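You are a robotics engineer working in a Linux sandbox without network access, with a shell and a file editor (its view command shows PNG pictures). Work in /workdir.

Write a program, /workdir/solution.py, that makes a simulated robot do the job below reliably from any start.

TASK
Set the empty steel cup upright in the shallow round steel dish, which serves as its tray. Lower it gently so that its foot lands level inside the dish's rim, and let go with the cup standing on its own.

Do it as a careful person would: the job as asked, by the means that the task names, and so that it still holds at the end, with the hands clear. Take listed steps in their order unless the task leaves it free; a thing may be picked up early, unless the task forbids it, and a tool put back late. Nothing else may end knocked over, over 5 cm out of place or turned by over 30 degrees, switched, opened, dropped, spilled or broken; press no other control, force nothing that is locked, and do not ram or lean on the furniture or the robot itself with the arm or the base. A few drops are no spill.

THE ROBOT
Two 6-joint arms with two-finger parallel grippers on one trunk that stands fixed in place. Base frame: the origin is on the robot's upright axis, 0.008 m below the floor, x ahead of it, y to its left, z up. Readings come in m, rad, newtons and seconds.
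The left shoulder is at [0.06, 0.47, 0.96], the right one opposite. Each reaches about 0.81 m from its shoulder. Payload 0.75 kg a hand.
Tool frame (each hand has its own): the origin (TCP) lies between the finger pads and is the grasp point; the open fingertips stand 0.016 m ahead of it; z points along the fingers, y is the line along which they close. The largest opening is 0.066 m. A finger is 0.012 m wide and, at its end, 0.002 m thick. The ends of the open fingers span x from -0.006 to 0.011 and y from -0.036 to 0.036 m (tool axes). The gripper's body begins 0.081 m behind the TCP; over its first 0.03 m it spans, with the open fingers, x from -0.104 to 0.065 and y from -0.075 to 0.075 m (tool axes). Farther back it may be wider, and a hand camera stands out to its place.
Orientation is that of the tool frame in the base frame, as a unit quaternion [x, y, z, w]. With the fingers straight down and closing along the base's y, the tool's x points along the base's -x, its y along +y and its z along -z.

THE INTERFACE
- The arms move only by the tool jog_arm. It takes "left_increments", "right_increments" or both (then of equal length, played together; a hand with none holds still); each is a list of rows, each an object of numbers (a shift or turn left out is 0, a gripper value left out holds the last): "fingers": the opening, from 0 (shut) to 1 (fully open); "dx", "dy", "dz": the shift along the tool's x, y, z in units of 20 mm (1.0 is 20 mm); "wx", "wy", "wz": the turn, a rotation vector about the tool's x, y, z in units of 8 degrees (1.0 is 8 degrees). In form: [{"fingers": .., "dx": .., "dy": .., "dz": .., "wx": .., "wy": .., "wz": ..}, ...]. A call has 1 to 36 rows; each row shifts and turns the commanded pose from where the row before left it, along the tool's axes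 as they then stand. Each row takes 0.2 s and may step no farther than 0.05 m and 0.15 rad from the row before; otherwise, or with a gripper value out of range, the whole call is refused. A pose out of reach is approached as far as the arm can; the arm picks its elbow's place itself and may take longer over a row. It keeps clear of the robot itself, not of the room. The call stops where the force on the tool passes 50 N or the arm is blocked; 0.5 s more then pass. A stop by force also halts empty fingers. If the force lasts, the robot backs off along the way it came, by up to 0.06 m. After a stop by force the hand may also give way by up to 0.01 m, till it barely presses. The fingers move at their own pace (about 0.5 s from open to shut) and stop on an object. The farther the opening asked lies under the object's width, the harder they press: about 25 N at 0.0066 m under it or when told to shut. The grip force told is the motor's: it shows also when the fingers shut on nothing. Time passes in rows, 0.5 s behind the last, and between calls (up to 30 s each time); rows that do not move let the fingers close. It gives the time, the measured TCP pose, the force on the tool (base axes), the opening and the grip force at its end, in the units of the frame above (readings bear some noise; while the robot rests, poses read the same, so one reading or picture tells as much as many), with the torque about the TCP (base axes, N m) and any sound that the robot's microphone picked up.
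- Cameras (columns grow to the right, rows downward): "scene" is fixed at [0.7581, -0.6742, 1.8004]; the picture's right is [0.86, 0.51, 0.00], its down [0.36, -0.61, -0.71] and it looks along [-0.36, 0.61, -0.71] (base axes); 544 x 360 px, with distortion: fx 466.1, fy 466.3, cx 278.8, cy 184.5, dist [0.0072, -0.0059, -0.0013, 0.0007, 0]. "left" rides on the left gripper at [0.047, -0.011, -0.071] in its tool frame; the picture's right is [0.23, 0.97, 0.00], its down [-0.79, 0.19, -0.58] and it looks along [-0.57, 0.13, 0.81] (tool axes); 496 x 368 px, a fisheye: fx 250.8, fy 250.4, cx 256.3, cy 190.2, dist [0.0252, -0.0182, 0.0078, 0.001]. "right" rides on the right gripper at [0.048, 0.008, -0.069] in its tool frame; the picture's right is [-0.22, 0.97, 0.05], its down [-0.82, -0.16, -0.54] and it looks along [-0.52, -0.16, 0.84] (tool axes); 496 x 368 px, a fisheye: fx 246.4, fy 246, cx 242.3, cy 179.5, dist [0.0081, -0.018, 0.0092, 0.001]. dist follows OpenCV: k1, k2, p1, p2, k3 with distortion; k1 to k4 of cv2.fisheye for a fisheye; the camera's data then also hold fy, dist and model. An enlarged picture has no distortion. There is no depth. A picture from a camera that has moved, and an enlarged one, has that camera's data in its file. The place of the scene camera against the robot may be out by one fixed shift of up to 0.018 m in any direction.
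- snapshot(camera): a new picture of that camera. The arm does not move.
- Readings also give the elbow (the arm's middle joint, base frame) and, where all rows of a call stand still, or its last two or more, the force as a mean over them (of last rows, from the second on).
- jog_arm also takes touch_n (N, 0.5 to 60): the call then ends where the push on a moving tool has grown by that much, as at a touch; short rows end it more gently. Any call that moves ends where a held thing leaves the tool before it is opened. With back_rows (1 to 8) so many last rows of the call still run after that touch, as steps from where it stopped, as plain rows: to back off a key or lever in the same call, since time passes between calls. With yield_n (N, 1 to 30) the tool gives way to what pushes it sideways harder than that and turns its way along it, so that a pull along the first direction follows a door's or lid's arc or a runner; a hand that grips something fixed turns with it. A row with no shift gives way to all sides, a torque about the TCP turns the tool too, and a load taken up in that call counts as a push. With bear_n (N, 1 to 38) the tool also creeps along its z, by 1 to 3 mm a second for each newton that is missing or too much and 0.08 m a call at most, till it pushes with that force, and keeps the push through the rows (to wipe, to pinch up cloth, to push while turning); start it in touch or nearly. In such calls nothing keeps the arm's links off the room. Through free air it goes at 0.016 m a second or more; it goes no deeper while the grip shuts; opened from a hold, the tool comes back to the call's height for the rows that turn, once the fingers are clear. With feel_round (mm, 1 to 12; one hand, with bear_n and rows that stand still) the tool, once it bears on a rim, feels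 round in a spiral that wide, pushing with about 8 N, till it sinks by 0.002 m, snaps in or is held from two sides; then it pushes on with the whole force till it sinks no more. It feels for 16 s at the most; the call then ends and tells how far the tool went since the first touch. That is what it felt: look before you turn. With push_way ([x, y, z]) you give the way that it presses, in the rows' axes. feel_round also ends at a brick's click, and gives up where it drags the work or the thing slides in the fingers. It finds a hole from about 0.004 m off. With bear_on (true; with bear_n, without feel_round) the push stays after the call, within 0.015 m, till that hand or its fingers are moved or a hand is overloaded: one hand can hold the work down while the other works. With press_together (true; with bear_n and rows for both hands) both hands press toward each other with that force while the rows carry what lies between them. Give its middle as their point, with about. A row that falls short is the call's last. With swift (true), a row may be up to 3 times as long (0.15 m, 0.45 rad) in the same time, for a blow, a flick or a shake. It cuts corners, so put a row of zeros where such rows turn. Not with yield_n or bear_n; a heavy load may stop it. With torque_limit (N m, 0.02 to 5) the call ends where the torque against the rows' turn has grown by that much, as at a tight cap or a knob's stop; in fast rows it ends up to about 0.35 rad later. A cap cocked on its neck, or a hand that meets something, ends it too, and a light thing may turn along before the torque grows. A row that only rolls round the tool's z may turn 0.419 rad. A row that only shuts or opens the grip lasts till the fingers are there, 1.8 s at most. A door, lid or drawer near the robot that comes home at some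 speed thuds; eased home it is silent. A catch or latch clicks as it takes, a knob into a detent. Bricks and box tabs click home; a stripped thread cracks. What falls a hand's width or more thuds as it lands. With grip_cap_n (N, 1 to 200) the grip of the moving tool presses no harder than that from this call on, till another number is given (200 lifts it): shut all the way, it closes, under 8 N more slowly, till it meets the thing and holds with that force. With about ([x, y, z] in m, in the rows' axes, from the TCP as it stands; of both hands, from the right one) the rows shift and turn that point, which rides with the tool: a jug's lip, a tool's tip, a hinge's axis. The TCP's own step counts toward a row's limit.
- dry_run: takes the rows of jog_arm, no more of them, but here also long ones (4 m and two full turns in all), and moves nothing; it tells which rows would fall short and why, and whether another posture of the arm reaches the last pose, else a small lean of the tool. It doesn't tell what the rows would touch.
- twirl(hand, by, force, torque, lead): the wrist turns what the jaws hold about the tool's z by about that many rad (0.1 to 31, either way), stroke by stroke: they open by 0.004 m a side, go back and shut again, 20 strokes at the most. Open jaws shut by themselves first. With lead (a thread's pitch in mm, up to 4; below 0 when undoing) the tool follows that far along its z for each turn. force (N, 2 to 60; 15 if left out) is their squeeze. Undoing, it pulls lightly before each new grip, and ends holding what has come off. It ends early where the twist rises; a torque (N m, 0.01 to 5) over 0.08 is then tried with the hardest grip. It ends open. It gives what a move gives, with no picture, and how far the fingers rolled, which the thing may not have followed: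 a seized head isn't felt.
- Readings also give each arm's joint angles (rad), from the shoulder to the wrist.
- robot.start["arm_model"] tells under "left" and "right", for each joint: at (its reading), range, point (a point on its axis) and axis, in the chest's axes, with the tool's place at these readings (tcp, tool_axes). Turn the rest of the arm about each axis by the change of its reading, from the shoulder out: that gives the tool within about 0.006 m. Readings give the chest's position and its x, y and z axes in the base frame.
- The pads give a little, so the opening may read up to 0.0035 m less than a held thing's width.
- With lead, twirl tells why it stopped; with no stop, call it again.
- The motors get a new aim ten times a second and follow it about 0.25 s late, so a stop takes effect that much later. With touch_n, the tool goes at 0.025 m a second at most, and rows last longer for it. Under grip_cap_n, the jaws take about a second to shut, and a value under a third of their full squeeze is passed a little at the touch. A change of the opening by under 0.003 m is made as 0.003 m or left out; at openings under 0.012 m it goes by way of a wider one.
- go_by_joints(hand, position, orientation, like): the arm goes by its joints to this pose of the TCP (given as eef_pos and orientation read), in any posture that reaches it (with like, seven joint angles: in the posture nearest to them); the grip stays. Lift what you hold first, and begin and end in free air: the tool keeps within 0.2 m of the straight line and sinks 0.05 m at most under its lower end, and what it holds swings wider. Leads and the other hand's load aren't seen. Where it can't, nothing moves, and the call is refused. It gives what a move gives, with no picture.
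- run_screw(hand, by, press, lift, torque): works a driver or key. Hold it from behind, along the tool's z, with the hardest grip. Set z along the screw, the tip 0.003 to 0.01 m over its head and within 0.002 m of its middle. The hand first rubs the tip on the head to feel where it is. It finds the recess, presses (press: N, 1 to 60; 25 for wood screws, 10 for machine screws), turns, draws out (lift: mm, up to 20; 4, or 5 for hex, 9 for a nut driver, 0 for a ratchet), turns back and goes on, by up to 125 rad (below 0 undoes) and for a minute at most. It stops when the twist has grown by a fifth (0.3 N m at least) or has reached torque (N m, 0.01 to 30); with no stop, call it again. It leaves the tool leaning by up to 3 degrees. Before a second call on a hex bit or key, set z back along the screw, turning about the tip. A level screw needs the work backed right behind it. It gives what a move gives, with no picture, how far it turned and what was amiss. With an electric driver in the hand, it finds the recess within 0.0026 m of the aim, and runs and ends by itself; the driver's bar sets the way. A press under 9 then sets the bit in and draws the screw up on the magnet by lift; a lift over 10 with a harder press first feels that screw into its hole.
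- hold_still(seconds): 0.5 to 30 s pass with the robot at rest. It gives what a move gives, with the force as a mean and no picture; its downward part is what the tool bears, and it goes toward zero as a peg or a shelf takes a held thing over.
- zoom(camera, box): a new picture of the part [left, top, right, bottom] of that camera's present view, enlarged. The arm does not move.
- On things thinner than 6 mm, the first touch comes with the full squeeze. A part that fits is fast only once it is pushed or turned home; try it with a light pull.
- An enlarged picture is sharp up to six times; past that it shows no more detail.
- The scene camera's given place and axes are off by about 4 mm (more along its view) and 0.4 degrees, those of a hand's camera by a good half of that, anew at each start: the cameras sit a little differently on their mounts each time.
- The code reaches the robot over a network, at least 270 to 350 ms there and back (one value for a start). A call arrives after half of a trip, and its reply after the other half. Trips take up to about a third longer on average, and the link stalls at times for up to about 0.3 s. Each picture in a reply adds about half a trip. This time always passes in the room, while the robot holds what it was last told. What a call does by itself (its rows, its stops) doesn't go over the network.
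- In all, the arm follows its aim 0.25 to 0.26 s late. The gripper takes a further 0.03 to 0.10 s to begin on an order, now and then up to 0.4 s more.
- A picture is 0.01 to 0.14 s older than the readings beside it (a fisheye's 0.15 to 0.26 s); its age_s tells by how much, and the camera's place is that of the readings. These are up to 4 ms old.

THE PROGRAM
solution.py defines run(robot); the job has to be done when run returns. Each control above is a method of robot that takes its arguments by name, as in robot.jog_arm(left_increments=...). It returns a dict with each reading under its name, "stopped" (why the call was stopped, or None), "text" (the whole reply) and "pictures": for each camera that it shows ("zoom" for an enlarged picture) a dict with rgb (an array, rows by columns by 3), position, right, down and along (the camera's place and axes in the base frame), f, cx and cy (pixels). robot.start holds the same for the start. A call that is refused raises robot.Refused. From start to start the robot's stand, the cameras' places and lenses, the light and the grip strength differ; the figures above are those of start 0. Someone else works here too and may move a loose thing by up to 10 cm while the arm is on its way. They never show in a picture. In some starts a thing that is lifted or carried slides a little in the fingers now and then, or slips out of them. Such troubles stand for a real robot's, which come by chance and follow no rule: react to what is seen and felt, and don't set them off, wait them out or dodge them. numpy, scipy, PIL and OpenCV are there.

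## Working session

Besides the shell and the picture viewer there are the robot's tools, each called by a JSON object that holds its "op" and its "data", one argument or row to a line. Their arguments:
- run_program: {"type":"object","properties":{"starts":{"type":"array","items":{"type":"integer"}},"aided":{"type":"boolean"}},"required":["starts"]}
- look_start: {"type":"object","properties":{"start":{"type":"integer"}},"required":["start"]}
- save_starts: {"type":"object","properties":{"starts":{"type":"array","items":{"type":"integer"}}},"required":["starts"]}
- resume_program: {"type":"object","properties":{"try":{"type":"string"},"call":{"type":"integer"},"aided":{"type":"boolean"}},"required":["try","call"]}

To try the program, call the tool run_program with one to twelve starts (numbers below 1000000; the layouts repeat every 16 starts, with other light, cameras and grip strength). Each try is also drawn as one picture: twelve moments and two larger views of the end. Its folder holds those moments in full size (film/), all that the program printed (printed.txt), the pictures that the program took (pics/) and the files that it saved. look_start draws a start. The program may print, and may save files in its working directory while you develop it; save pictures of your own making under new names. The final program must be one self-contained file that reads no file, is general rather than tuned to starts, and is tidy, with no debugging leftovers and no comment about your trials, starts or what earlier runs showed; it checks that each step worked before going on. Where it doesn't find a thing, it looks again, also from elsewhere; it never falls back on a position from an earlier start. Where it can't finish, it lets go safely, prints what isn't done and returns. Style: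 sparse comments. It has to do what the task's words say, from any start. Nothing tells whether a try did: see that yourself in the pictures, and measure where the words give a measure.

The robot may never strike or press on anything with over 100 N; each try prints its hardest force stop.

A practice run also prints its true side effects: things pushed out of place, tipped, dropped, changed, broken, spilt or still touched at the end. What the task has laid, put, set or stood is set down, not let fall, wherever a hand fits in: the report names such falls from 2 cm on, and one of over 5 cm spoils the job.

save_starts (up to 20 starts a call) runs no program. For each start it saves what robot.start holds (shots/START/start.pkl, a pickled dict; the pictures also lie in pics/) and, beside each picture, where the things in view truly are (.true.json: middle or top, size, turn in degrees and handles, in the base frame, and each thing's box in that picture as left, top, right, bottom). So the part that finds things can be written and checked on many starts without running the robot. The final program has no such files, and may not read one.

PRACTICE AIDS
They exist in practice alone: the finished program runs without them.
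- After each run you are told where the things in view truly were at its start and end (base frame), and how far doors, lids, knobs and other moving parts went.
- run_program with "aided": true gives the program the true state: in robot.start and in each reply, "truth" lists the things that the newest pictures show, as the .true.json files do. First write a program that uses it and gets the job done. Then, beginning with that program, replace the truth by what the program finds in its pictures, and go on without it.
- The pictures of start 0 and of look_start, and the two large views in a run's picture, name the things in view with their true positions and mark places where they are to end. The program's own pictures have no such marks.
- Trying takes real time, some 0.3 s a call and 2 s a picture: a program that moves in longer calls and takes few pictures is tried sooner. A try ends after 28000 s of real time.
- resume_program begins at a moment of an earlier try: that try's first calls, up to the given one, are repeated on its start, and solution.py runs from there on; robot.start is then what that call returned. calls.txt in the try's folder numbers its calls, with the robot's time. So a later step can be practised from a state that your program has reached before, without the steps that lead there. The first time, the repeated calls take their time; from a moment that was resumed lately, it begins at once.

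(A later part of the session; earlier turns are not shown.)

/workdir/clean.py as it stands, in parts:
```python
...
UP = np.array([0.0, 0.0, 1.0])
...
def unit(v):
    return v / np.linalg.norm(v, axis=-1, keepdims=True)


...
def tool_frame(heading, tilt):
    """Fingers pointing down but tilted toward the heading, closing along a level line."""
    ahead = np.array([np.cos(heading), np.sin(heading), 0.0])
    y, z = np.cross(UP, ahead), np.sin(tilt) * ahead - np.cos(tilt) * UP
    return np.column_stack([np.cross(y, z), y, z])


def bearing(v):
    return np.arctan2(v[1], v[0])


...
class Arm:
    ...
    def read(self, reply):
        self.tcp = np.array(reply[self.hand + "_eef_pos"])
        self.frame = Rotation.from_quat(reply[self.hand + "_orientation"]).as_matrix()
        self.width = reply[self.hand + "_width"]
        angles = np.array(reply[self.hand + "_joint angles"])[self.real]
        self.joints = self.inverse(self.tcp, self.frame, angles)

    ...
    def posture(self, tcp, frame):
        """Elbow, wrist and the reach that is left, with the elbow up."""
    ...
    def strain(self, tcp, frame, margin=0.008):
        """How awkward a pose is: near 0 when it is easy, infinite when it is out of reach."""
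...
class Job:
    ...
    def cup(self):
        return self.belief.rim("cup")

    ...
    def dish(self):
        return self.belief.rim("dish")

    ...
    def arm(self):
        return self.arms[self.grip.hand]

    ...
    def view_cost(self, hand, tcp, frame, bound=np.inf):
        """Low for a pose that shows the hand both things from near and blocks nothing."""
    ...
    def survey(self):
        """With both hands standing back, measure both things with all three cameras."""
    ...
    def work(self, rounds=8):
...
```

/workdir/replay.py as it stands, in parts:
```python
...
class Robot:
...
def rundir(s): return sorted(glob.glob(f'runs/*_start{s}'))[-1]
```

```bash
cd /workdir && cat src/a_vision.py src/c_arm.py; cat mk.sh ed.py
```

```text
"""Stand the steel cup in the shallow steel dish.

The cup is wider than the gripper, so one hand pinches its wall while the other
hand's camera and the scene camera follow the two rims. A Kalman filter keeps the
rims and the cameras' errors consistent, and the cup is steered down by sight.
"""
from collections import namedtuple
from contextlib import suppress
from itertools import chain, combinations, permutations, product, starmap

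import cv2
import numpy as np
from scipy.ndimage import distance_transform_edt, gaussian_filter, gaussian_filter1d, median_filter
from scipy.spatial.transform import Rotation

UP = np.array([0.0, 0.0, 1.0])
HANDS = ("left", "right")
CAMERAS = ("scene",) + HANDS
THINGS = ("cup", "dish")

# Proportions, in rim radii of the thing itself.
CUP_HEIGHT = 2.06
DISH_HEIGHT = 0.385
DISH_FLOOR = 0.085

Rim = namedtuple("Rim", "centre axis radius")
Trace = namedtuple("Trace", "thing view rays share rim")
Grip = namedtuple("Grip", "hand side tilt skew")


class GiveUp(Exception):
    """The job cannot be finished."""


class Retry(Exception):
    """A step did not work: look again and start over."""


class Lost(Retry):
    """A thing is not to be seen where it should be, nor near there."""


def unit(v):
    return v / np.linalg.norm(v, axis=-1, keepdims=True)


def norm(v):
    return np.linalg.norm(v, axis=-1)


def level(v):
    return v * (1 - UP)


def turn(rotvec):
    return Rotation.from_rotvec(rotvec).as_matrix()


def rotvec(matrix):
    return Rotation.from_matrix(matrix).as_rotvec()


def swing(a, b):
    """The least rotation that takes direction a to direction b."""
    axis = np.cross(a, b)
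    return turn(axis / max(norm(axis), 1e-12) * np.arctan2(norm(axis), a @ b))


def lean(rim):
    return np.degrees(np.arccos(np.clip(rim.axis[2], -1, 1)))


def ring(rim, count):
    a = np.arange(count) * 2 * np.pi / count
    return rim.centre + rim.radius * np.c_[np.cos(a), np.sin(a)] @ swing(UP, rim.axis)[:, :2].T


# ---------------------------------------------------------------- pictures

class View:
    """A picture with its lens and its camera's pose, both as told and as corrected."""

    def __init__(self, camera, picture):
        self.camera = camera
        self.rgb = np.asarray(picture["rgb"], np.float32)
        self.size = np.array(self.rgb.shape[1::-1])
        axes = np.column_stack([picture["right"], picture["down"], picture["along"]])
        self.told = (np.asarray(picture["position"], float), turn(rotvec(axes)))
        self.origin, self.axes = self.told
        self.pivot = self.origin
        self.focal = np.array([picture["f"], picture.get("fy", picture["f"])])
        self.middle = np.array([picture["cx"], picture["cy"]])
        self.fisheye = picture.get("model") == "fisheye"
        self.dist = np.r_[picture.get("dist", []), np.zeros(5)]

    def distort(self, xy):
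        k = self.dist
        x, y = xy[..., :1], xy[..., 1:]
        r2 = x * x + y * y
        if self.fisheye:
            r2 = np.minimum(r2, 2.5)
            return xy * (1 + r2 * (k[0] + r2 * (k[1] + r2 * (k[2] + r2 * k[3]))))
        r2 = np.minimum(r2, 1.5)
        skew = np.concatenate([2 * k[2] * x * y + k[3] * (r2 + 2 * x * x),
                               2 * k[3] * x * y + k[2] * (r2 + 2 * y * y)], -1)
        return xy * (1 + r2 * (k[0] + r2 * (k[1] + r2 * k[4]))) + np.clip(skew, -0.05, 0.05)

    def project(self, points):
        d = (points - self.origin) @ self.axes
        xy, z = d[..., :2], d[..., 2:]
        if self.fisheye:
            r = norm(xy)[..., None] + 1e-12
            xy = xy / r * np.arctan2(r, z)
        else:
            xy = xy / np.maximum(z, 1e-3)
        return self.middle + self.focal * self.distort(xy)

    def rays(self, pixels):
        """Unit rays in the camera's own axes."""
        seen = (pixels - self.middle) / self.focal
        xy = seen.copy()
        for _ in range(10):
            xy += seen - self.distort(xy)
        r = norm(xy)[..., None] + 1e-12
        if self.fisheye:
            return np.concatenate([xy / r * np.sin(r), np.cos(r)], -1)
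        return unit(np.concatenate([xy, np.ones_like(r)], -1))

    def on_plane(self, pixels, point, normal):
        rays = self.rays(pixels) @ self.axes.T
        slope = np.minimum(rays @ normal, -1e-3)
        return self.origin + rays * ((point - self.origin) @ normal / slope)[..., None]

    def shows(self, pixels, margin=2):
        return ((pixels >= margin) & (pixels <= self.size - 1 - margin)).all(-1)

    def warmth(self):
        """How much warmer than grey each pixel is, and the value typical of the wooden bench."""
        rgb = cv2.GaussianBlur(self.rgb, (0, 0), 0.7)
        warm = np.log((rgb[..., :2].mean(-1) + 6) / (rgb[..., 2] + 6))
        wooden = warm[(warm > 0.15) & (rgb[..., 0] > 50)]
        return warm, np.median(wooden) if wooden.size else 0.5

    def wood(self):
        warm, typical = self.warmth()
        return np.clip((warm / min(typical, 0.7) - 0.3) / 0.4, 0, 1).astype(np.float32)


def sample(image, pixels):
    pixels = np.clip(pixels, -10, 5000).astype(np.float32)
    return cv2.remap(image, pixels[..., 0], pixels[..., 1], cv2.INTER_LINEAR,
                     borderMode=cv2.BORDER_REPLICATE)


def grey_discs(view, middle, half, radii, count):
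    """Grey patches whose outline is a level circle at middle's height, with scores, best first."""
    cell = radii[0] / 11
    xs, ys = (np.arange(m - h, m + h, cell) for m, h in zip(middle[:2], half))
    grid = np.stack(np.broadcast_arrays(xs[:, None], ys[None, :], middle[2]), -1)
    pixels = view.project(grid)
    shown = view.shows(pixels)
    wood = np.where(shown, sample(view.wood(), pixels), 0.3)
    gx, gy = np.gradient(np.log(sample(view.rgb, pixels) + 25), axis=(0, 1))
    # Squared complex gradients give an edge's direction whichever side is the brighter.
    edges = gaussian_filter(((gx + 1j * gy) ** 2).sum(-1), 0.8)
    edges *= shown / (gaussian_filter((gx ** 2 + gy ** 2).sum(-1), 0.8) + 0.004)
    best, size = np.full(wood.shape, -1.0), np.zeros(wood.shape)
    for radius in np.exp(np.arange(np.log(radii[0]), np.log(radii[1]), 0.05)):
        n = int(1.25 * radius / cell) + 1
        x, y = np.mgrid[-n:n + 1, -n:n + 1] * cell / radius
        r, twice = np.hypot(x, y), 2 * np.arctan2(y, x)
        line, outer, inner = np.exp(-((r - 1) / 0.07) ** 2), (r > 1) & (r < 1.2), r <= 1
        score = (cv2.filter2D(edges.real, -1, line * np.cos(twice) / line.sum())
                 + cv2.filter2D(edges.imag, -1, line * np.sin(twice) / line.sum())
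                 + cv2.filter2D(wood, -1, 0.5 * (outer / outer.sum() - inner / inner.sum())))
        size = np.where(score > best, radius, size)
        best = np.maximum(score, best)
    found = []
    while len(found) < count and best.max() > 0.45:
        at = np.unravel_index(best.argmax(), best.shape)
        found.append((Rim(grid[at], UP, size[at]), best[at]))
        best[norm(grid - grid[at]) < 0.8 * size[at]] = -1
    return found


def rim_marks(view, thing, rim, slack, count):
    """Along each normal of an expected rim, the three pixels most like that rim, with weights."""
    base = view.project(ring(rim, count))
    along = unit(np.roll(base, -1, 0) - np.roll(base, 1, 0) + 1e-9)
    out = np.c_[along[:, 1], -along[:, 0]]
    out *= np.sign(np.sum(out * (base - base.mean(0))))
    radius = norm(base - base.mean(0)).max()
    width = min(slack / rim.radius * radius + 6, 150)
    steps = np.arange(-width, width, 0.5)
    pixels = base[:, None] + steps[None, :, None] * out[:, None]

    tint = np.exp(-view.warmth()[1])
    steel = (view.rgb[..., 2] - tint * view.rgb[..., :2].mean(-1)) / (1 - tint)
    spread = np.linspace(-1, 1, 5) * np.clip(0.025 * radius, 0.5, 4)
    profile = np.mean([sample(steel, pixels + s * along[:, None]) for s in spread], 0)
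    profile = gaussian_filter1d(profile, np.clip(0.016 * radius, 1.0, 3.0), axis=1)
    gap = int(np.clip(0.05 * radius, 3, 10))
    inside, outside = np.roll(profile, gap, 1), np.roll(profile, -gap, 1)
    if thing == "cup":  # a thin bright line
        response = profile - (inside + outside) / 2 - 0.25 * np.abs(inside - outside)
    else:  # steel gives way to wood
        response = inside - outside - 0.3 * np.abs(np.roll(profile, -2 * gap, 1))
    peak = (response > np.roll(response, 1, 1)) & (response >= np.roll(response, -1, 1))
    peak &= view.shows(pixels, 3)
    peak[:, :gap + 1] = peak[:, -2 * gap - 1:] = False
    order = np.argsort(np.where(peak, -response, 0), axis=1)[:, :3]
    rows = np.arange(count)[:, None]
    before, at, after = (response[rows, (order + k) % len(steps)] for k in (-1, 0, 1))
    fine = np.clip(0.25 * (after - before) / np.maximum(2 * at - before - after, 1e-6), -0.5, 0.5)
    weights = np.clip((at - 5) / 12, 0, 1) * peak[rows, order]
    return pixels[rows, order] + fine[..., None] * out[:, None], weights, out


def trace(view, thing, rim, slack, loose, visible=None):
    """Follow a rim that lies within slack of the expected one and is misshapen by about loose."""
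    count = 120
    pixels, weights, out = rim_marks(view, thing, rim, slack, count)
    if visible is not None:
        weights *= visible(ring(rim, count))[:, None]
    if (weights.max(1) > 0.3).sum() < 15:
        return None

    # In the expected rim's plane the true one is a conic close to the unit circle.
    basis = swing(UP, rim.axis)[:, :2]
    flat, beside = ((view.on_plane(p, rim.centre, rim.axis) - rim.centre).reshape(-1, 3) @ basis
                    / rim.radius for p in (pixels, pixels + out[:, None]))
    x, y = flat.T
    terms = np.c_[x * x - y * y, 2 * x * y, x, y, np.ones_like(x)]
    value = (x * x + y * y - 1) / 2
    tolerance = np.clip(0.7 * norm(beside - flat), 0.009, 0.08)
    shift = slack / rim.radius
    prior = np.diag(1 / np.array([loose, loose, shift, shift, loose + shift ** 2]) ** 2)
    terms, value = terms / tolerance[:, None], value / tolerance

    def support(conics):
        miss = conics @ terms.T - value
        return np.maximum(1 - miss ** 2, 0).reshape(-1, count, 3) * weights

    odds = (weights * [1, 0.4, 0.2]).ravel()
    picks = np.random.default_rng(0).choice(len(odds), (1500, 5), p=odds / odds.sum())
    picks[::2, 4] = picks[::2, 3]
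    a = terms[picks].transpose(0, 2, 1)
    conics = np.linalg.solve(a @ terms[picks] + 0.1 * prior, a @ value[picks][..., None])[..., 0]
    growth = conics[:, 4] + (conics[:, 2:4] ** 2).sum(1) / 2
    strain = ((conics[:, :2] ** 2).sum(1) + growth ** 2) / loose ** 2
    conic = conics[np.argmax(support(conics).max(2).sum(1) - strain)]
    for _ in range(5):
        fit = support(conic[None])[0]
        keep = (np.arange(count) * 3 + fit.argmax(1))[fit.max(1) > 0.2]
        a = terms[keep].T * fit.ravel()[keep]
        conic = np.linalg.solve(a @ terms[keep] + prior, a @ value[keep])
    square = 1 + 2 * conic[4] + conic[2:4] @ conic[2:4]
    if len(keep) < 15 or square < 0.2:
        return None
    found = Rim(rim.centre + rim.radius * basis @ conic[2:4], rim.axis, rim.radius * np.sqrt(square))
    return Trace(thing, view, view.rays(pixels.reshape(-1, 2)[keep]), len(keep) / count, found)


def wall_shade(view, rim):
    """Brightness of the far inner wall against the bench: a cup is dark inside, a dish is not."""
    wall = np.array([ring(rim._replace(radius=k * rim.radius), 48) for k in (0.7, 0.8, 0.88)])
    far = (wall - rim.centre) @ level(rim.centre - view.origin) > 0
    around = np.array([ring(rim._replace(radius=k * rim.radius), 48) for k in (1.3, 1.5)])
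    grey = view.rgb.max(-1)
    bench = np.percentile(sample(grey, view.project(around)), 75)
    return np.median(sample(grey, view.project(wall))[far]) / (bench + 1)


# ---------------------------------------------------------------- arms

FULL_OPENING = 0.066
FINGER_TIP = np.array([0.004, 0.0, 0.016])
TIP_HALF_WIDTH = 0.005
FINGER_TAPER = np.radians(12)


def tool_frame(heading, tilt):
    """Fingers pointing down but tilted toward the heading, closing along a level line."""
    ahead = np.array([np.cos(heading), np.sin(heading), 0.0])
    y, z = np.cross(UP, ahead), np.sin(tilt) * ahead - np.cos(tilt) * UP
    return np.column_stack([np.cross(y, z), y, z])


def bearing(v):
    return np.arctan2(v[1], v[0])


def pinch(cup, frame, side):
    """The TCP and the shut width for pinching the wall, the cup lying on that side of tool y."""
    ahead = unit(np.cross(frame[:, 1], cup.axis))
    tilt = np.arctan2(frame[:, 2] @ ahead, -frame[:, 2] @ cup.axis)
    run, drop = TIP_HALF_WIDTH * np.cos(tilt), TIP_HALF_WIDTH * np.sin(tilt)
    slope = np.tan(np.clip(tilt + FINGER_TAPER, 0.01, 1.35))
    # The inner finger spans a chord that grows with tilt and depth; on a long one the cup pivots.
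    depth = np.interp(np.degrees(tilt), [18, 35, 50, 62], [0.026, 0.016, 0.0115, 0.008])
    front = run + max(0.0, (depth - drop) * np.tan(FINGER_TAPER - tilt))
    back = run + (depth + drop) * slope
    inner = np.sqrt((cup.radius - 0.002) ** 2 - ((front + back) / 2) ** 2)
    tip = (cup.centre - side * np.cross(cup.axis, ahead) * (inner + cup.radius) / 2
           + ahead * (back - front) / 2 - depth * cup.axis)
    return tip - frame @ FINGER_TIP, cup.radius - inner, depth + abs(drop)


def hidden_by_boxes(eye, points, boxes):
    origins, frames, lows, highs = (np.array(part) for part in zip(*boxes))
    start = np.einsum("bi,bij->bj", eye - origins, frames)[:, None]
    way = (points - eye) @ frames + 1e-12
    a, b = (lows[:, None] - start) / way, (highs[:, None] - start) / way
    enter, leave = np.minimum(a, b).max(2), np.maximum(a, b).min(2)
    return ((enter < leave) & (enter > 0) & (enter < 1)).any(0)


def hidden_by_cup(eye, points, cup):
    path = points[:, None] + unit(eye - points)[:, None] * np.linspace(0.002, 0.3, 75)[:, None]
    up = (path - cup.centre) @ cup.axis
    off = norm(path - cup.centre - up[..., None] * cup.axis)
    return ((off < cup.radius + 0.002) & (up < 0.002) & (up > -CUP_HEIGHT * cup.radius)).any(1)


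class Arm:
    """One arm. Poses are those of its own readings."""

    PLAY = np.array([0.003, 0.018, 0.0075, 0.002, 0.0025, 0.002])  # half the joints' friction play

    def __init__(self, robot, hand):
        self.robot, self.hand = robot, hand
        model = robot.start["arm_model"][hand]
        chest, tilt = np.array(robot.start["chest position"]), np.array(robot.start["chest axes"])
        self.real = norm(np.array(model["axis"])) > 0.5
        self.home = np.array(model["at"])[self.real]
        self.points = np.array(model["point"])[self.real] @ tilt + chest
        self.axes = unit(np.array(model["axis"])[self.real] @ tilt)
        self.home_tcp = np.array(model["tcp"]) @ tilt + chest
        self.home_frame = turn(rotvec((np.array(model["tool_axes"]) @ tilt).T))
        self.shoulder = self.points[1]
        self.links = norm(np.diff([*self.points[[1, 2, 4]], self.home_tcp], axis=0))
        self.lead = np.zeros(6)  # commanded minus measured joint angles
        self.flank = np.zeros(6)  # on which side of its play each joint is driven
        self.read(robot.start)
        self.command = (self.tcp, self.frame)

    def read(self, reply):
        self.tcp = np.array(reply[self.hand + "_eef_pos"])
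        self.frame = Rotation.from_quat(reply[self.hand + "_orientation"]).as_matrix()
        self.width = reply[self.hand + "_width"]
        angles = np.array(reply[self.hand + "_joint angles"])[self.real]
        self.joints = self.inverse(self.tcp, self.frame, angles)

    def forward(self, joints):
        frame, shift, axes, points = np.eye(3), np.zeros(3), [], []
        turns = turn(self.axes * (joints - self.home)[:, None])
        for axis, point, step in zip(self.axes, self.points, turns):
            axes.append(frame @ axis)
            points.append(frame @ point + shift)
            shift = shift + frame @ (point - step @ point)
            frame = frame @ step
        tcp = frame @ self.home_tcp + shift
        jacobian = np.c_[np.cross(axes, tcp - np.array(points)), axes].T
        return tcp, frame @ self.home_frame, jacobian

    def inverse(self, tcp, frame, joints):
        for _ in range(40):
            at, turned, jacobian = self.forward(joints)
            miss = np.r_[tcp - at, rotvec(frame @ turned.T)]
            if np.abs(miss).max() < 1e-6:
                break
            step = np.linalg.solve(jacobian.T @ jacobian + 1e-5 * np.eye(6), jacobian.T @ miss)
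            joints = joints + step / max(1, np.abs(step).max() / 0.25)
        return joints

    def posture(self, tcp, frame):
        """Elbow, wrist and the reach that is left, with the elbow up."""
        upper, fore, hand = self.links
        wrist = tcp - hand * frame[:, 2]
        span, out = norm(wrist - self.shoulder), unit(wrist - self.shoulder)
        cos = np.clip((upper ** 2 + span ** 2 - fore ** 2) / (2 * upper * span), -1, 1)
        elbow = self.shoulder + upper * (cos * out + np.sqrt(1 - cos ** 2) * unit(UP - out[2] * out))
        return elbow, wrist, upper + fore - span

    def strain(self, tcp, frame, margin=0.008):
        """How awkward a pose is: near 0 when it is easy, infinite when it is out of reach."""
        elbow, wrist, spare = self.posture(tcp, frame)
        out, forearm = level(wrist - self.shoulder), unit(wrist - elbow)
        sideways = unit(np.cross(UP, out))
        bend = np.arctan2(np.cross(forearm, frame[:, 2]) @ sideways, forearm @ frame[:, 2])
        if not (margin < spare < 0.38 and norm(out) > 0.1 and 0.15 < bend < 2.05):
            return np.inf
        return (max(0, 1 - spare / 0.035) ** 2 + max(0, 1 - bend / 0.6) ** 2
                + (frame[:, 2] @ sideways) ** 2)

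    def reaches(self, tcp, frame):
        return np.isfinite(self.strain(tcp, frame, 0.003))

    def boxes(self, tcp, frame, width):
        """The arm's rough bulk at a pose, as boxes (origin, axes, low corner, high corner)."""
        parts = [([-0.04, -0.075, -0.105], [0.025, 0.075, -0.078]),
                 ([-0.104, -0.025, -0.13], [-0.04, 0.025, -0.075]),
                 ([-0.03, -0.032, -0.22], [0.03, 0.032, -0.105])]
        for x0, x1, thick, z0, z1 in ((-0.004, 0.012, 0.007, -0.005, 0.016),
                                      (-0.011, 0.019, 0.015, -0.035, -0.005),
                                      (-0.018, 0.028, 0.022, -0.078, -0.035)):
            for y in (width / 2, -width / 2 - thick):
                parts.append(([x0, y, z0], [x1, y + thick, z1]))
        boxes = [(tcp, frame, low, high) for low, high in parts]
        elbow, wrist, _ = self.posture(tcp, frame)
        for a, b in ((self.shoulder, elbow), (elbow, wrist)):
            boxes.append((a, swing(UP, unit(b - a)), [-0.03, -0.03, -0.03], [0.03, 0.03, norm(b - a)]))
        return boxes

    def jog(self, rows):
        """Run rows; return why they were stopped, or None."""
        for first in range(0, len(rows), 36):
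            reply = self.robot.jog_arm(**{self.hand + "_increments": rows[first:first + 36]})
            self.read(reply)
            if reply["stopped"]:
                self.command = self.forward(self.joints + self.lead)[:2]
                return reply["stopped"]
        self.lead = self.inverse(*self.command, self.joints + self.lead) - self.joints
        return None

    def glide(self, tcp, frame, speed=0.04):
        """Go straight to a pose, leading each joint by its sag and by its friction play."""
        shift, twist = tcp - self.tcp, rotvec(frame @ self.frame.T)
        count = int(max(norm(shift) / (0.2 * speed), norm(twist) / speed)) + 1
        sag = self.lead - self.PLAY * self.flank
        joints, aims = self.joints, []
        for part in np.arange(1, count + 1) / count:
            after = self.inverse(self.tcp + part * shift, turn(part * twist) @ self.frame, joints)
            self.flank = np.clip(self.flank + (after - joints) / 0.0008, -1, 1)
            self.lead = sag + self.PLAY * self.flank
            if not aims:
                aims.append(joints + self.lead)
            aims.append(after + self.lead)
            joints = after
        rows = []
        for aim in aims:
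            at, turned = self.command
            self.command = self.forward(aim)[:2]
            step, spin = self.command[0] - at, rotvec(turned.T @ self.command[1])
            pieces = int(max(norm(step) / 0.045, norm(spin) / 0.14)) + 1
            for _ in range(pieces):
                row = np.r_[step @ turned / 0.02, spin / np.radians(8)] / pieces
                rows.append(dict(zip(("dx", "dy", "dz", "wx", "wy", "wz"), row.tolist())))
                turned = turned @ turn(spin / pieces)
        return self.jog(rows + [{"dx": 0.0}])

    def travel(self, tcp, frame):
        """Go to a distant pose through free air."""
        seed = np.r_[self.joints[:3], 0.0, np.clip(self.joints[4], 0.6, 1.8), 0.0]
        wrist = self.points[4] - self.shoulder
        seed[0] = self.home[0] + self.axes[0, 2] * (bearing(tcp - self.shoulder) - bearing(wrist))
        aim, before = self.inverse(tcp, frame, seed), self.joints
        like = np.zeros(len(self.real))
        like[self.real] = aim
        try:
            reply = self.robot.go_by_joints(
                hand=self.hand, position=tcp.tolist(), like=like.tolist(),
                orientation=Rotation.from_matrix(frame).as_quat().tolist())
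        except self.robot.Refused:
            return self.glide(tcp, frame, 0.1)
        self.read(reply)
        self.command = (self.tcp, self.frame) if reply["stopped"] else (tcp, frame)
        self.flank = np.clip((aim - before) / 0.03, -1, 1)
        return self.jog([{"dx": 0.0}]) or reply["stopped"]

    def fingers(self, width, steps=1):
        widths = np.linspace(self.width, width, steps + 1)[1:]
        return self.jog([{"fingers": float(np.clip(w / FULL_OPENING, 0, 1))} for w in widths])
cat src/a_vision.py src/b_belief.py src/c_arm.py src/d_job.py > clean.py
if [ "$1" = final ]; then cp clean.py solution.py; else cat clean.py $1 src/z_dev.py > solution.py; fi
python3 -c "import solution"
A,B,C,D,Z=('src/'+n+'.py' for n in ('a_vision','b_belief','c_arm','d_job','z_dev'))
def sub(f,a,b):
    s=open(f).read(); assert s.count(a)==1,(f,a,s.count(a)); open(f,'w').write(s.replace(a,b))
def between(f,a,b,new):
    s=open(f).read(); i=s.index(a); j=s.index(b,i) if b else len(s); open(f,'w').write(s[:i]+new+s[j:])
```

```bash
cd /workdir && cat src/z_dev.py; cat lg.sh marks.py summ.py t_end.py; ls runs | tail -20
```

```text
# ---- dev
import pickle, traceback
np.set_printoptions(precision=1, suppress=True, linewidth=200)
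_RP=[]; _LOG=[]; _PICS=[]; _S={'t':0,'truth':{},'job':None,'n':0}
def _log(*a): _LOG.append('%3d %5.1f '%(_S['n'],_S['t'])+' '.join(str(x) for x in a))
class _R:
    def __init__(s,r): s._r=r; s.start=r.start; s.Refused=r.Refused
    def __getattr__(s,n):
        def f(**k):
            r=getattr(s._r,n)(**k); _S['t']=r.get('time_s',_S['t']); _S['n']+=1
            for t in r.get('truth') or []:
                if n in('zoom','snapshot') and t['name'] in('steel soaking cup','steel parts dish'): _S['truth'][t['name'].split()[-1]]=t
            if 'time_s' in r: _S['last']=r
            _RP.append((n,k,{**r,'pictures':{c:{a:b for a,b in p.items() if a!='rgb'} for c,p in r.get('pictures',{}).items()}}))
            if r.get('stopped'): _log('STOPPED',r['stopped'])
            for l in r['text'].split('\n'):
                if 'sound' in l or 'heard' in l: _log('SOUND',l)
            return r
        return f
def _wrap(cls,name,after=None,before=True):
    o=getattr(cls,name)
    def f(s,*a,**k):
        if cls is Job: _S['job']=s
        if before: _log('>',name,*[x for x in a if isinstance(x,str)])
        try: r=o(s,*a,**k)
        except (Retry,GiveUp) as e:
            if not getattr(e,'told',0): e.told=1; _log('!!',name,type(e).__name__,e)
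            raise
        if after: after(s,r,*a,**k)
        return r
    setattr(cls,name,f)
def _state(j):
    c,d=j.cup,j.dish; H=j.cup_height or CUP_HEIGHT*c.radius
    s='foot-seat %s lean %s'%((c.centre-H*c.axis-j.seat)*1e3,np.degrees(c.axis[:2]))
    T=_S['truth']
    if len(T)==2:
        rel=np.subtract(T['cup']['centre'],T['dish']['centre']); est=c.centre-H/2*c.axis-d.centre+DISH_HEIGHT/2*d.radius*UP
        s+=' | true %s tilt %s/%s err %s'%((rel*1e3).round().astype(int),T['cup']['tilt'],T['dish']['tilt'],(est-rel)*1e3)
        if _S.get('dish')!=T['dish']['centre']: _S['dish']=T['dish']['centre']; s+=' DISH %s'%_S['dish']
    return s
def _fuse(b,r,tr,*a):
    _S['fz']=' '.join('%s%s:%.2f/%.1f%s'%(t.view.camera[0],t.thing[0],t.share,b.misfit(t),'' if any(t is u for u in r) else 'X') for t in tr)
def _follow(j,r,view,thing,slack,loose,rim=None):
    if not _PICS or _PICS[-1][0] is not view: _PICS.append([view,view.rgb[...,::-1].astype('u1').copy(),'%d %s'%(_S['n'],view.camera)])
    im=_PICS[-1][1]
    for u in view.project(ring(rim or j.belief.rim(thing),40)): cv2.circle(im,tuple(np.int32(np.clip(u+.5,-9,9999))),1,(0,255,0),-1)
    if r:
        for u in view.project(view.origin+r.rays@view.axes.T): cv2.circle(im,tuple(np.int32(u+.5)),2,(0,0,255) if thing=='cup' else (255,0,0),-1)
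def _err(j,h):
    s,t=j.belief.error(h); return 'shift %s turn %s'%(s*1e3,np.degrees(rotvec(t)))
def _mv(a,r,tcp,frame,*k):
    _log('  move',a.hand[0],(a.tcp*1e3).round(),'miss',(a.tcp-tcp)*1e3,np.degrees(rotvec(a.frame@frame.T)),'w %.1f'%(a.width*1e3),'F',np.round(_S['last'][a.hand+'_wrist_force']),'spare %.0f'%(a.posture(a.tcp,a.frame)[2]*1e3))
_JN=[]; _gl=Arm.glide
def _glide(a,tcp,frame,*k):
    q0,f0=a.joints.copy(),a.flank.copy(); r=_gl(a,tcp,frame,*k)
    _JN.append((a.inverse(tcp,frame,a.joints)-q0,a.joints-q0,a.flank-f0,a.PLAY.copy(),np.ones(6)*a.posture(tcp,frame)[2])); return r
Arm.glide=_glide
_wrap(Belief,'fuse',_fuse,False); _wrap(Job,'follow',_follow,False)
_wrap(Arm,'glide',_mv,False); _wrap(Arm,'travel',_mv,False); _wrap(Arm,'fingers',lambda a,r,*k:_log('  fingers %.1f'%(a.width*1e3)),False)
_wrap(Job,'watch',lambda j,r,*a,**k:_log('  watch',_S['fz'],_state(j)),False)
_wrap(Job,'regain',lambda j,r,*a,**k:_log('  regained',_S['fz'],_state(j)))
_wrap(Job,'take_watch',lambda j,r,h:_log('  take',h,_S['fz'],_err(j,h)),False)
_wrap(Job,'sight_from_hand',lambda j,r,*a:_log('  sight',_S['fz'],_err(j,j.grip.hand)),False)
_wrap(Job,'pick_up',lambda j,r,*a:_log('  grip',j.grip.hand,j.grip.side,np.degrees(j.grip[2:]),'w,depth',np.array(j.pinch_pose()[2:])*1e3))
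_wrap(Job,'survey',lambda j,r,*a:_log('  surveyed',j.watchers,'cup',j.cup.centre*1e3,'R,Rd,H',np.array([j.cup.radius,j.dish.radius,j.cup_height or 0])*1e3,[(t['centre'][:2],t['foot_top_z'],t['size']) for k,t in _S['truth'].items() if k=='cup']))
_wrap(Job,'plan',lambda j,r,*a:_log('  plan',r[0] and (r[0][:2],np.degrees(r[0][2:])),'%.2f'%r[1]),False)
_wrap(Job,'relay_spot',lambda j,r:_log('  spot',r is not None and r*1e3),False)
for _n in ('lift','carry','lower','let_go','set_aside'):
    if hasattr(Job,_n): _wrap(Job,_n)
_run=run
def run(robot):
    try: _run(_R(robot))
    except Exception: _log(traceback.format_exc()); print(traceback.format_exc()[-120:])
    finally:
        pickle.dump((dict(robot.start),_RP),open('replies.pkl','wb'))
        pickle.dump(_JN,open('joints.pkl','wb'))
        open('log.txt','w').write('\n'.join(_LOG)+'\n')
        pickle.dump([(cv2.imencode('.jpg',p[1])[1],p[2]) for p in _PICS],open('marks.pkl','wb'))
d=$(ls -d runs/*_start$1 | tail -1)
awk -v a=$2 -v b=$3 '$1>=a && $1<=b' $d/log.txt | sed 's/  */ /g; s/\[ /[/g; s/ F \[[^]]*\]//; s/foot-seat //' | cut -c1-${4:-175}
import sys,glob; from show import *
d=sorted(glob.glob(f'runs/*_start{sys.argv[1]}'))[-1]
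M=pickle.load(open(d+'/marks.pkl','rb'))
lo,hi=int(sys.argv[2]),int(sys.argv[3])
M=[m for m in M if lo<=int(m[1].split()[0])<=hi][:15]
sheet([cv2.imdecode(m[0],1) for m in M],5,280,220,labels=[m[1] for m in M])
import sys,glob,re,numpy as np
runs=sorted(glob.glob('runs/*_start*')); last=sys.argv[1] if len(sys.argv)>1 else runs[-1][5:8]
for d in [r for r in runs if r[5:8]==last]:
    L=open(d+'/log.txt').read().split('\n')[:-1]
    ev=[' '.join(l.split()[:1]+l.split()[2:])[:110] for l in L if re.search('!!|STOPPED|SOUND|> regain|Traceback|Error',l)]
    g=[l.split('grip ')[1].split(' w,')[0] for l in L if '  grip' in l]
    W=[l for l in L if '  watch' in l]
    er=[np.abs(np.array(re.search(r'err \[(.*?)\]',l)[1].split(),float)).max() for l in W[1:] if 'err' in l]
    def after(tag): return [next((x for x in L[i:] if '  watch' in x),'') for i,l in enumerate(L) if tag in l]
    def before(tag,k=1): return [[x for x in L[:i] if '  watch' in x][-k] for i,l in enumerate(L) if tag in l]
    def sh(l):
        m=re.search(r'true (.*) err',l) or re.search(r'foot-seat (.*)',l); return re.sub(' +',' ',m[1]) if m else ''
    print(d[5:],L[-1].split()[:2],g,'err %.1f'%max(er or [0]),'lift',[sh(l).split(']',1)[-1] for l in after('> lift')],'land',[sh(l) for l in before('> let_go',2)],'end',sh(W[-1]) if W else '','dishmoves',sum('DISH' in l for l in L)-1,'rej',sum(l.count('X ') for l in L))
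    for e in ev: print('     ',e)
import glob,re,sys
for d in sorted(glob.glob('runs/%s_*'%sys.argv[1])):
    L=open(d+'/log.txt').read().split('\n')
    i=max([k for k,l in enumerate(L) if '> let_go' in l]+[0]); j=max([k for k,l in enumerate(L) if '> lower' in l]+[0])
    if not j: continue
    def g(l):
        m=re.search(r'foot-seat \[(.*?)\] lean \[(.*?)\]',l); a=[float(x) for x in (m[1]+' '+m[2]).replace('-',' -').split()]
        return '%.1f/%.1f/%.1f'%(a[2],(a[0]**2+a[1]**2)**.5,(a[3]**2+a[4]**2)**.5)
    print(d[14:],' '.join(g(l) for l in L[j:i] if '  watch' in l),'|',g([l for l in L if '  watch' in l][-1]))
020_start18
020_start33
020_start5
021_start18
021_start25
021_start8
022_start24
022_start37
023_start20
023_start26
023_start28
023_start32
023_start34
023_start38
023_start41
023_start48
023_start49
023_start53
023_start54
023_start70
```

```bash
cd /workdir && sh lg.sh 20 30 80 220; cat replay.py t_rp.py
```

```text
 30 27.8 move l [441. 467. 1111.] miss [4.4 -2.5 -9.6] [0.7 1.3 -0.1] w 66.0 spare 108
 34 27.8 watch sc:0.93/0.2 sd:0.88/0.5 rc:0.98/0.5 rd:0.91/0.4 [31.4 -173.7 -4. ] lean [0. 0.] | true [31 -172 28] tilt 0/0 err [0.4 -1.7 1.7]
 35 27.8 sight lc:0.66/0.2 ld:1.00/0.4 shift [3.3 6.1 -5.2] turn [0.1 -3.7 2.9]
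 36 32.6 move l [441. 471. 1070.] miss [-0.9 1. 2.3] [-0.2 -0.5 -0. ] w 66.0 spare 142
 38 32.6 watch sc:0.80/0.2 rc:0.96/0.4 [31.1 -173. -4.4] lean [0. 0.] | true [31 -172 28] tilt 0/0 err [0.1 -1. 1.3]
 39 32.6 sight lc:0.60/0.2 ld:0.79/0.5 shift [3.3 5.6 -4.8] turn [0.1 -3.7 3.1]
 40 35.4 fingers 30.0
 41 37.8 move l [443. 470. 1032.] miss [0.7 -0.1 -2.7] [-0.2 0.6 -0. ] w 30.0 spare 162
 42 39.4 move l [441. 470. 1030.] miss [-0.9 -0.4 3.6] [0.1 -0.5 -0.1] w 30.0 spare 168
 44 39.4 watch sc:0.78/0.3 rc:0.78/0.4 [31.1 -173. -4.4] lean [0. 0.1] | true [31 -172 28] tilt 0/0 err [0.1 -1. 1.3]
 45 41.8 move l [443. 471. 1023.] miss [0.6 0.5 -3.1] [-0.1 0.6 0.3] w 30.0 spare 167
 46 43.9 fingers 2.2
 46 43.9 grip left -1 [10. 15.] w,depth [3.9 27.2]
 46 43.9 > lift
 47 46.3 move l [443. 471. 1055.] miss [-0. 0.5 3.1] [0.3 -0.7 0.2] w 2.2 spare 149
 51 46.3 watch sc:0.74/0.4 sd:0.67/1.0 rd:0.90/0.5 [37.4 -170.8 31. ] lean [-0.1 -0.4] | true [36 -169 62] tilt 1/0 err [1.3 -2.1 2.7]
 51 46.3 > carry
 52 50.6 move l [425. 526. 1051.] miss [-0.5 -1.2 1.4] [0. 0. -0.3] w 2.2 spare 162
 56 50.6 watch sc:0.68/0.3 sd:0.72/0.7 rd:0.68/0.7 [25.7 -114.4 30.2] lean [-0.2 -0.4] | true [22 -111 58] tilt 1/0 err [3.6 -3.6 5.9]
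 57 55.0 move l [407. 582. 1047.] miss [-0.7 1.8 0. ] [-0. -0. 0.] w 2.2 spare 168
 59 55.0 watch sc:0.78/0.3 sd:0.38/0.7 rd:0.43/0.4 [11.6 -55.5 28.2] lean [0.6 0. ] | true [8 -50 54] tilt 0/0 err [4.1 -5.5 7.9]
 60 58.5 move l [392. 633. 1040.] miss [1.8 -1.2 -4.3] [-0.3 0.5 -0.2] w 2.2 spare 167
 62 58.5 watch sc:0.78/0.2 sd:0.67/0.9 rd:0.61/0.4 [1.5 -1.3 23. ] lean [0.5 -0.1] | true [-4 6 47] tilt 0/0 err [5.8 -7.4 9.8]
 62 58.5 > lower
 63 61.6 move l [389. 634. 1031.] miss [-1.8 0.3 3.8] [0.2 -0.4 0.2] w 2.2 spare 177
 65 61.6 watch sc:0.79/0.2 sd:0.65/1.1 rd:0.64/0.6 [1.3 -1.6 14.6] lean [-0.4 -0.2] | true [-4 5 39] tilt 1/0 err [5. -6.7 9.3] DISH [0.415, 0.612, 0.968]
 66 64.5 move l [390. 636. 1025.] miss [1.5 0.1 2.4] [0.1 -0.4 -0.1] w 2.0 spare 180
 68 64.5 watch sc:0.72/0.3 sd:0.66/0.8 rd:0.63/0.8 [3.9 -2.8 8.2] lean [-0.4 -0.1] | true [-1 3 33] tilt 1/0 err [4.6 -5.9 8.9] DISH [0.413, 0.614, 0.968]
 69 67.0 move l [389. 637. 1025.] miss [2.2 -1. 1. ] [0.2 -0.4 0.4] w 2.0 spare 180
 71 67.0 watch sc:0.74/0.3 sd:0.66/0.7 rd:0.64/0.7 [3.9 -2.7 8. ] lean [-0.7 0. ] | true [-1 3 33] tilt 1/0 err [4.5 -5.7 8.7] DISH [0.413, 0.616, 0.968]
 72 69.5 move l [388. 638. 1025.] miss [1.6 -0.4 1.2] [-0.2 -0.6 -0.2] w 2.2 spare 180
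 74 69.5 watch sc:0.71/0.2 sd:0.66/0.8 rd:0.64/0.7 [4. -3.1 8.4] lean [-0.7 0.2] | true [-2 3 33] tilt 1/0 err [5.5 -6. 9.2] DISH [0.412, 0.618, 0.968]
 75 72.1 move l [385. 640. 1025.] miss [-0.4 -0.1 0.8] [0.1 0. 0. ] w 2.2 spare 180
 77 72.1 watch sc:0.76/0.3 sd:0.66/0.7 rd:0.64/0.6 [3.5 -3.1 8. ] lean [-0.2 0.1] | true [-2 3 33] tilt 1/0 err [5.4 -6.1 8.8] DISH [0.409, 0.62, 0.968]
 77 72.1 > carry
 78 74.9 move l [381. 640. 1037.] miss [-4.3 0.4 -5.6] [-0.3 1.2 0. ] w 2.2 spare 171
 80 74.9 watch sc:0.75/0.2 sd:0.66/0.7 rd:0.64/0.7 [0.9 -5.1 20. ] lean [1.5 0.2] | true [-4 2 44] tilt 1/0 err [6. -7. 9.7] DISH [0.407, 0.621, 0.968]
import sys,glob,pickle,cv2,os,numpy as np
class End(BaseException): pass
class Robot:
    class Refused(Exception): pass
    def __init__(s,d,stop=1e9):
        s.start,s.rp=pickle.load(open(d+'/replies.pkl','rb')); s.i=0; s.stop=stop
        s.pics=[os.path.abspath(p) for p in sorted(glob.glob(d+'/pics/*.png')) if '/000_' not in p]; s.k=0
    def __getattr__(s,n):
        def f(**k):
            if s.i>=min(len(s.rp),s.stop) or s.rp[s.i][0]!=n: raise End(s.i,n)
            r=s.rp[s.i][2]; s.i+=1
            m=len(r['pictures']); P=s.pics[s.k:s.k+m]; s.k+=m
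            for c,p in r['pictures'].items(): p['rgb']=cv2.imread([x for x in P if x.endswith(c+'.png')][0])[...,::-1]
            return r
        return f
def rundir(s): return sorted(glob.glob(f'runs/*_start{s}'))[-1]
import sys,time,replay,clean,numpy as np
np.set_printoptions(precision=3,suppress=True)
r=replay.Robot(replay.rundir(sys.argv[1])); j=clean.Job(r)
j.survey(); t=time.time(); sp=j.relay_spot(); print(sp,j.foot,j.seat,time.time()-t)
H=j.cup_height*clean.UP
for a,b in((j.cup.centre,sp+H),(sp+H,j.seat+H)):
    t=time.time(); g,c=j.plan(a,b); print(g and (g[:2],np.degrees(g[2:])),c,time.time()-t)
```

```bash
cd /workdir && sh lg.sh 20 0 30 220; python3 marks.py 20 42 62
```

```text
 0 0.0 > survey
 4 4.6 move l [326. 419. 1153.] miss [2. -0.9 -2.8] [0.1 0.6 0. ] w 66.0 spare 126
 6 7.5 move l [232. 394. 1189.] miss [2.8 -3.6 -2.8] [0.1 0.7 -0.5] w 66.0 spare 158
 8 11.1 move r [271. 115. 1141.] miss [1.7 -1.7 -10.5] [-1.3 0.6 -0.2] w 66.0 spare 48
 10 11.1 watch sc:0.93/0.2 sd:0.93/0.6 [32.1 -180.6 -5.1] lean [0. 0.] | true [31 -172 28] tilt 0/0 err [1.1 -8.6 2. ] DISH [0.418, 0.609, 0.968]
 13 11.1 take left lc:0.47/0.4 ld:0.94/0.4 shift [-1.9 -3.3 -1.2] turn [-3.2 -4. 1.9]
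 15 11.1 take right rc:1.00/0.4 rd:0.92/0.5 shift [-2. -5.5 2.8] turn [0.5 2. -0.1]
 17 17.9 move l [226. 441. 1228.] miss [1.4 -1.5 -5.7] [0.7 1.6 0.2] w 66.0 spare 139
 21 17.9 watch sc:0.93/0.2 sd:0.93/0.5 rc:1.00/0.4 rd:0.92/0.5 [31.3 -174. -3.6] lean [0. 0.] | true [31 -172 28] tilt 0/0 err [0.3 -2. 1.9]
 23 17.9 take left lc:0.86/0.2 ld:0.92/0.4 shift [1.6 2.6 -1.2] turn [-2.2 -4.3 2.9]
 29 17.9 watch sc:0.93/0.2 sd:0.93/0.5 rc:1.00/0.4 rd:0.92/0.4 lc:0.86/0.3 ld:0.92/0.5 [31.4 -173.8 -3.5] lean [0. 0.] | true [31 -172 28] tilt 0/0 err [0.4 -1.8 2. ]
 29 17.9 surveyed ['scene', 'right', 'left'] cup [450.9 441.9 1029.6] R,Rd,H [37.3 46.2 77.3] [([0.449, 0.437], [0.959, 1.033], [0.075, 0.073, 0.074])]
 29 17.9 plan (('left', -1), array([10., 15.])) 0.24
 29 17.9 > pick_up
 30 27.8 move l [441. 467. 1111.] miss [4.4 -2.5 -9.6] [0.7 1.3 -0.1] w 66.0 spare 108
```

View /workdir/v/a.png

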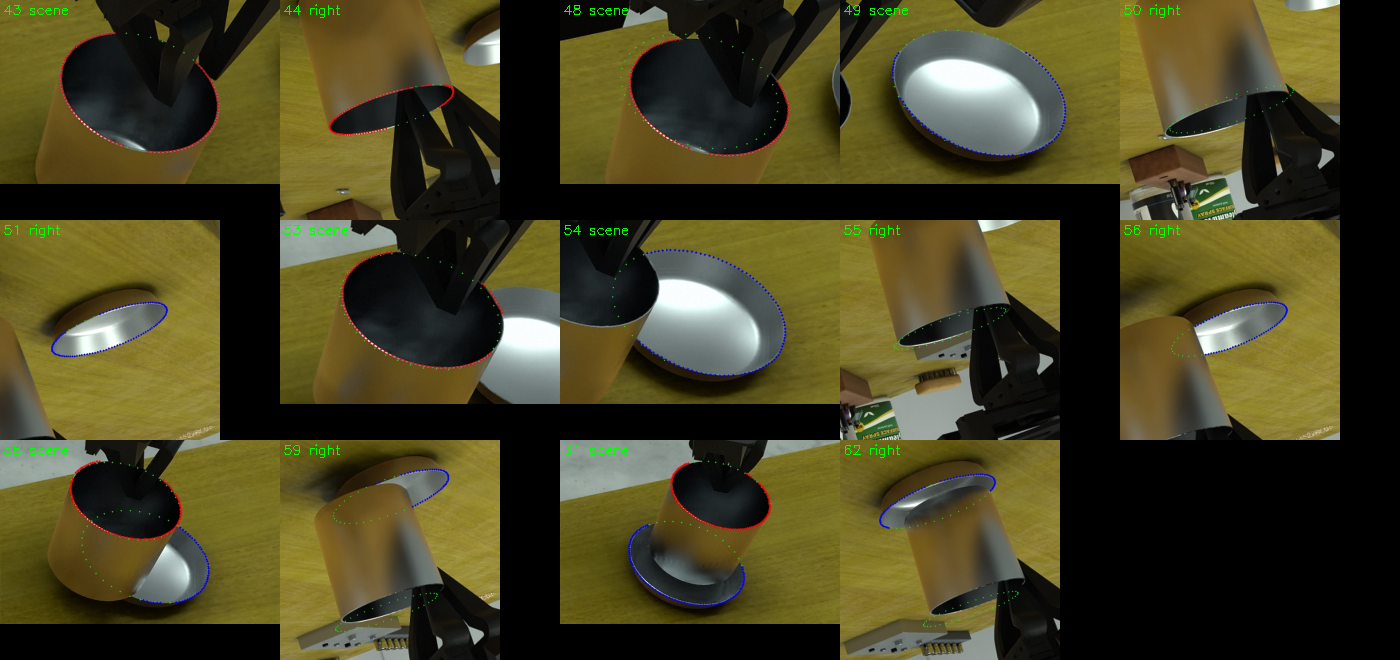

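```bash
cd /workdir && cat > t_gate.py <<'E'
import sys,replay,clean,numpy as np
from clean import *
np.set_printoptions(precision=3,suppress=True)
r=replay.Robot(replay.rundir(sys.argv[1]),int(sys.argv[2])); j=clean.Job(r)
o=Job.follow
def f(s,view,thing,*a):
    t=o(s,view,thing,*a)
    if view.camera=='right' and thing=='cup': print(r.i,view.origin,'elev %.3f'%(unit(view.origin-s.cup.centre)@s.cup.axis),t and round(t.share,2))
    return t
Job.follow=f
ov=Job.viewpoint
def v(s,h):
    p,c=ov(s,h); a=s.arms[h]; print('viewpoint',h,p[0],p[0]+p[1]@s.mounts[h][0],'cost %.2f now %.2f'%(c,s.view_cost(h,a.tcp,a.frame)),s.cup.centre); return p,c
Job.viewpoint=v
try: j.work()
except replay.End as e: print(e)
E
python3 t_gate.py 20 64
cat > t_two.py <<'E'
import glob,re,sys
for d in sorted(sum((glob.glob('runs/%s_*'%a) for a in sys.argv[1:]),[])):
    L=open(d+'/log.txt').read().split('\n'); hold=False; n=[0,0,0,0]; m=[0,0,0,0]
    for l in L:
        if '> lift' in l: hold=True
        if '> let_go' in l or '> survey' in l: hold=False
        if hold and '  watch' in l:
            n[len(re.findall(r' [slr]c:[\d./]+ ',l.replace(' ','  ')))]+=1; m[len(re.findall(r' [slr]d:[\d./]+ ',l.replace(' ','  ')))]+=1
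    if n[0]+n[1]+m[0]: print(d[5:],n,m)
E
python3 t_two.py 01[5-9] 020 021 023
```

```text
viewpoint left [0.229 0.397 1.192] [0.181 0.344 1.237] cost 1.41 now 5.15 [0.417 0.457 0.988]
viewpoint right [0.27  0.117 1.151] [0.229 0.035 1.157] cost 1.92 now 7.14 [0.417 0.457 0.988]
14 [0.231 0.034 1.149] elev 0.250 1.0
viewpoint left [0.225 0.443 1.234] [0.163 0.408 1.279] cost 1.19 now 1.75 [0.452 0.443 1.029]
viewpoint right [0.289 0.104 1.193] [0.246 0.024 1.199] cost 2.00 now 2.16 [0.452 0.443 1.029]
20 [0.229 0.029 1.153] elev 0.254 1.0
26 [0.23  0.028 1.153] elev 0.254 1.0
33 [0.23  0.028 1.153] elev 0.254 0.98
38 [0.23  0.029 1.154] elev 0.254 0.96
44 [0.23  0.029 1.154] elev 0.253 0.78
50 [0.23  0.029 1.154] elev 0.198 None
55 [0.231 0.029 1.154] elev 0.165 None
59 [0.231 0.029 1.154] elev 0.151 None
62 [0.231 0.029 1.154] elev 0.139 None
(64, 'jog_arm')
018_start6 [0, 0, 16, 0] [5, 2, 9, 0]
019_start22 [0, 0, 13, 0] [5, 3, 5, 0]
020_start18 [0, 1, 48, 0] [0, 1, 48, 0]
020_start5 [0, 1, 42, 0] [0, 0, 43, 0]
021_start18 [1, 0, 43, 0] [14, 0, 30, 0]
021_start25 [1, 0, 47, 0] [15, 0, 33, 0]
023_start20 [0, 42, 4, 0] [8, 0, 38, 0]
023_start38 [0, 0, 19, 0] [6, 2, 11, 0]
023_start54 [0, 0, 13, 0] [5, 2, 6, 0]
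023_start70 [0, 0, 13, 0] [5, 2, 6, 0]
```

```bash
cd /workdir && cat > t_vp.py <<'E'
import sys,replay,clean,numpy as np
from clean import *
np.set_printoptions(precision=3,suppress=True)
r=replay.Robot(replay.rundir(sys.argv[1])); j=clean.Job(r); j.survey()
hand=sys.argv[2]
arm,(offset,axes)=j.arms[hand],j.mounts[hand]
middle=(j.cup.centre+j.dish.centre)/2
print(arm.links,arm.shoulder)
for da in (17,5,-10,30):
  aim=np.arctan2(-axes[0,2],axes[2,2])-np.radians(da)
  for height in np.arange(0.2,0.41,0.04):
    R=[]
    for skew,away in product(np.radians([0,-15,15,-30,30]),np.arange(0.1,0.75,0.02)):
        heading=bearing(middle-arm.shoulder)+skew
        frame=tool_frame(heading,np.arctan2(away,height)-aim)
        tcp=middle+height*UP-away*np.cross(frame[:,1],UP)-frame@offset
        eye=tcp+frame@offset
        R.append((j.view_cost(hand,tcp,frame),arm.strain(tcp,frame,0.02),away,skew,unit(eye-j.cup.centre)[2],arm.posture(tcp,frame)[2]))
    print(da,'%.2f'%height,np.array(min(R)))
E
python3 t_vp.py 20 right
```

```text
[0.306 0.3   0.2  ] [ 0.06 -0.47  0.96]
17 0.20 [1.987 0.064 0.54  0.    0.343 0.026]
17 0.24 [1.983 0.001 0.6   0.    0.371 0.042]
17 0.28 [2.008 0.001 0.64  0.    0.404 0.035]
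17 0.32 [2.109 0.001 0.7   0.    0.421 0.036]
17 0.36 [   inf    inf  0.1   -0.524  0.96  -0.541]
17 0.40 [   inf    inf  0.1   -0.524  0.968 -0.561]
5 0.20 [2.074 0.004 0.58  0.    0.319 0.033]
5 0.24 [2.066 0.014 0.62  0.    0.359 0.031]
5 0.28 [2.135 0.    0.68  0.    0.382 0.038]
5 0.32 [2.233 0.001 0.74  0.    0.4   0.037]
5 0.36 [   inf    inf  0.1   -0.524  0.96  -0.553]
5 0.40 [   inf    inf  0.1   -0.524  0.968 -0.573]
-10 0.20 [2.21  0.    0.62  0.    0.298 0.035]
-10 0.24 [2.197 0.006 0.66  0.    0.338 0.032]
-10 0.28 [2.261 0.    0.72  0.    0.361 0.039]
-10 0.32 [   inf    inf  0.1   -0.524  0.95  -0.546]
-10 0.36 [   inf    inf  0.1   -0.524  0.96  -0.563]
-10 0.40 [   inf    inf  0.1   -0.524  0.968 -0.581]
30 0.20 [1.846 0.001 0.52  0.    0.356 0.039]
30 0.24 [1.85  0.001 0.56  0.    0.397 0.039]
30 0.28 [1.877 0.001 0.6   0.    0.43  0.035]
30 0.32 [1.982 0.001 0.66  0.    0.444 0.039]
30 0.36 [2.094 0.002 0.72  0.    0.455 0.034]
30 0.40 [   inf    inf  0.1   -0.524  0.968 -0.544]
```

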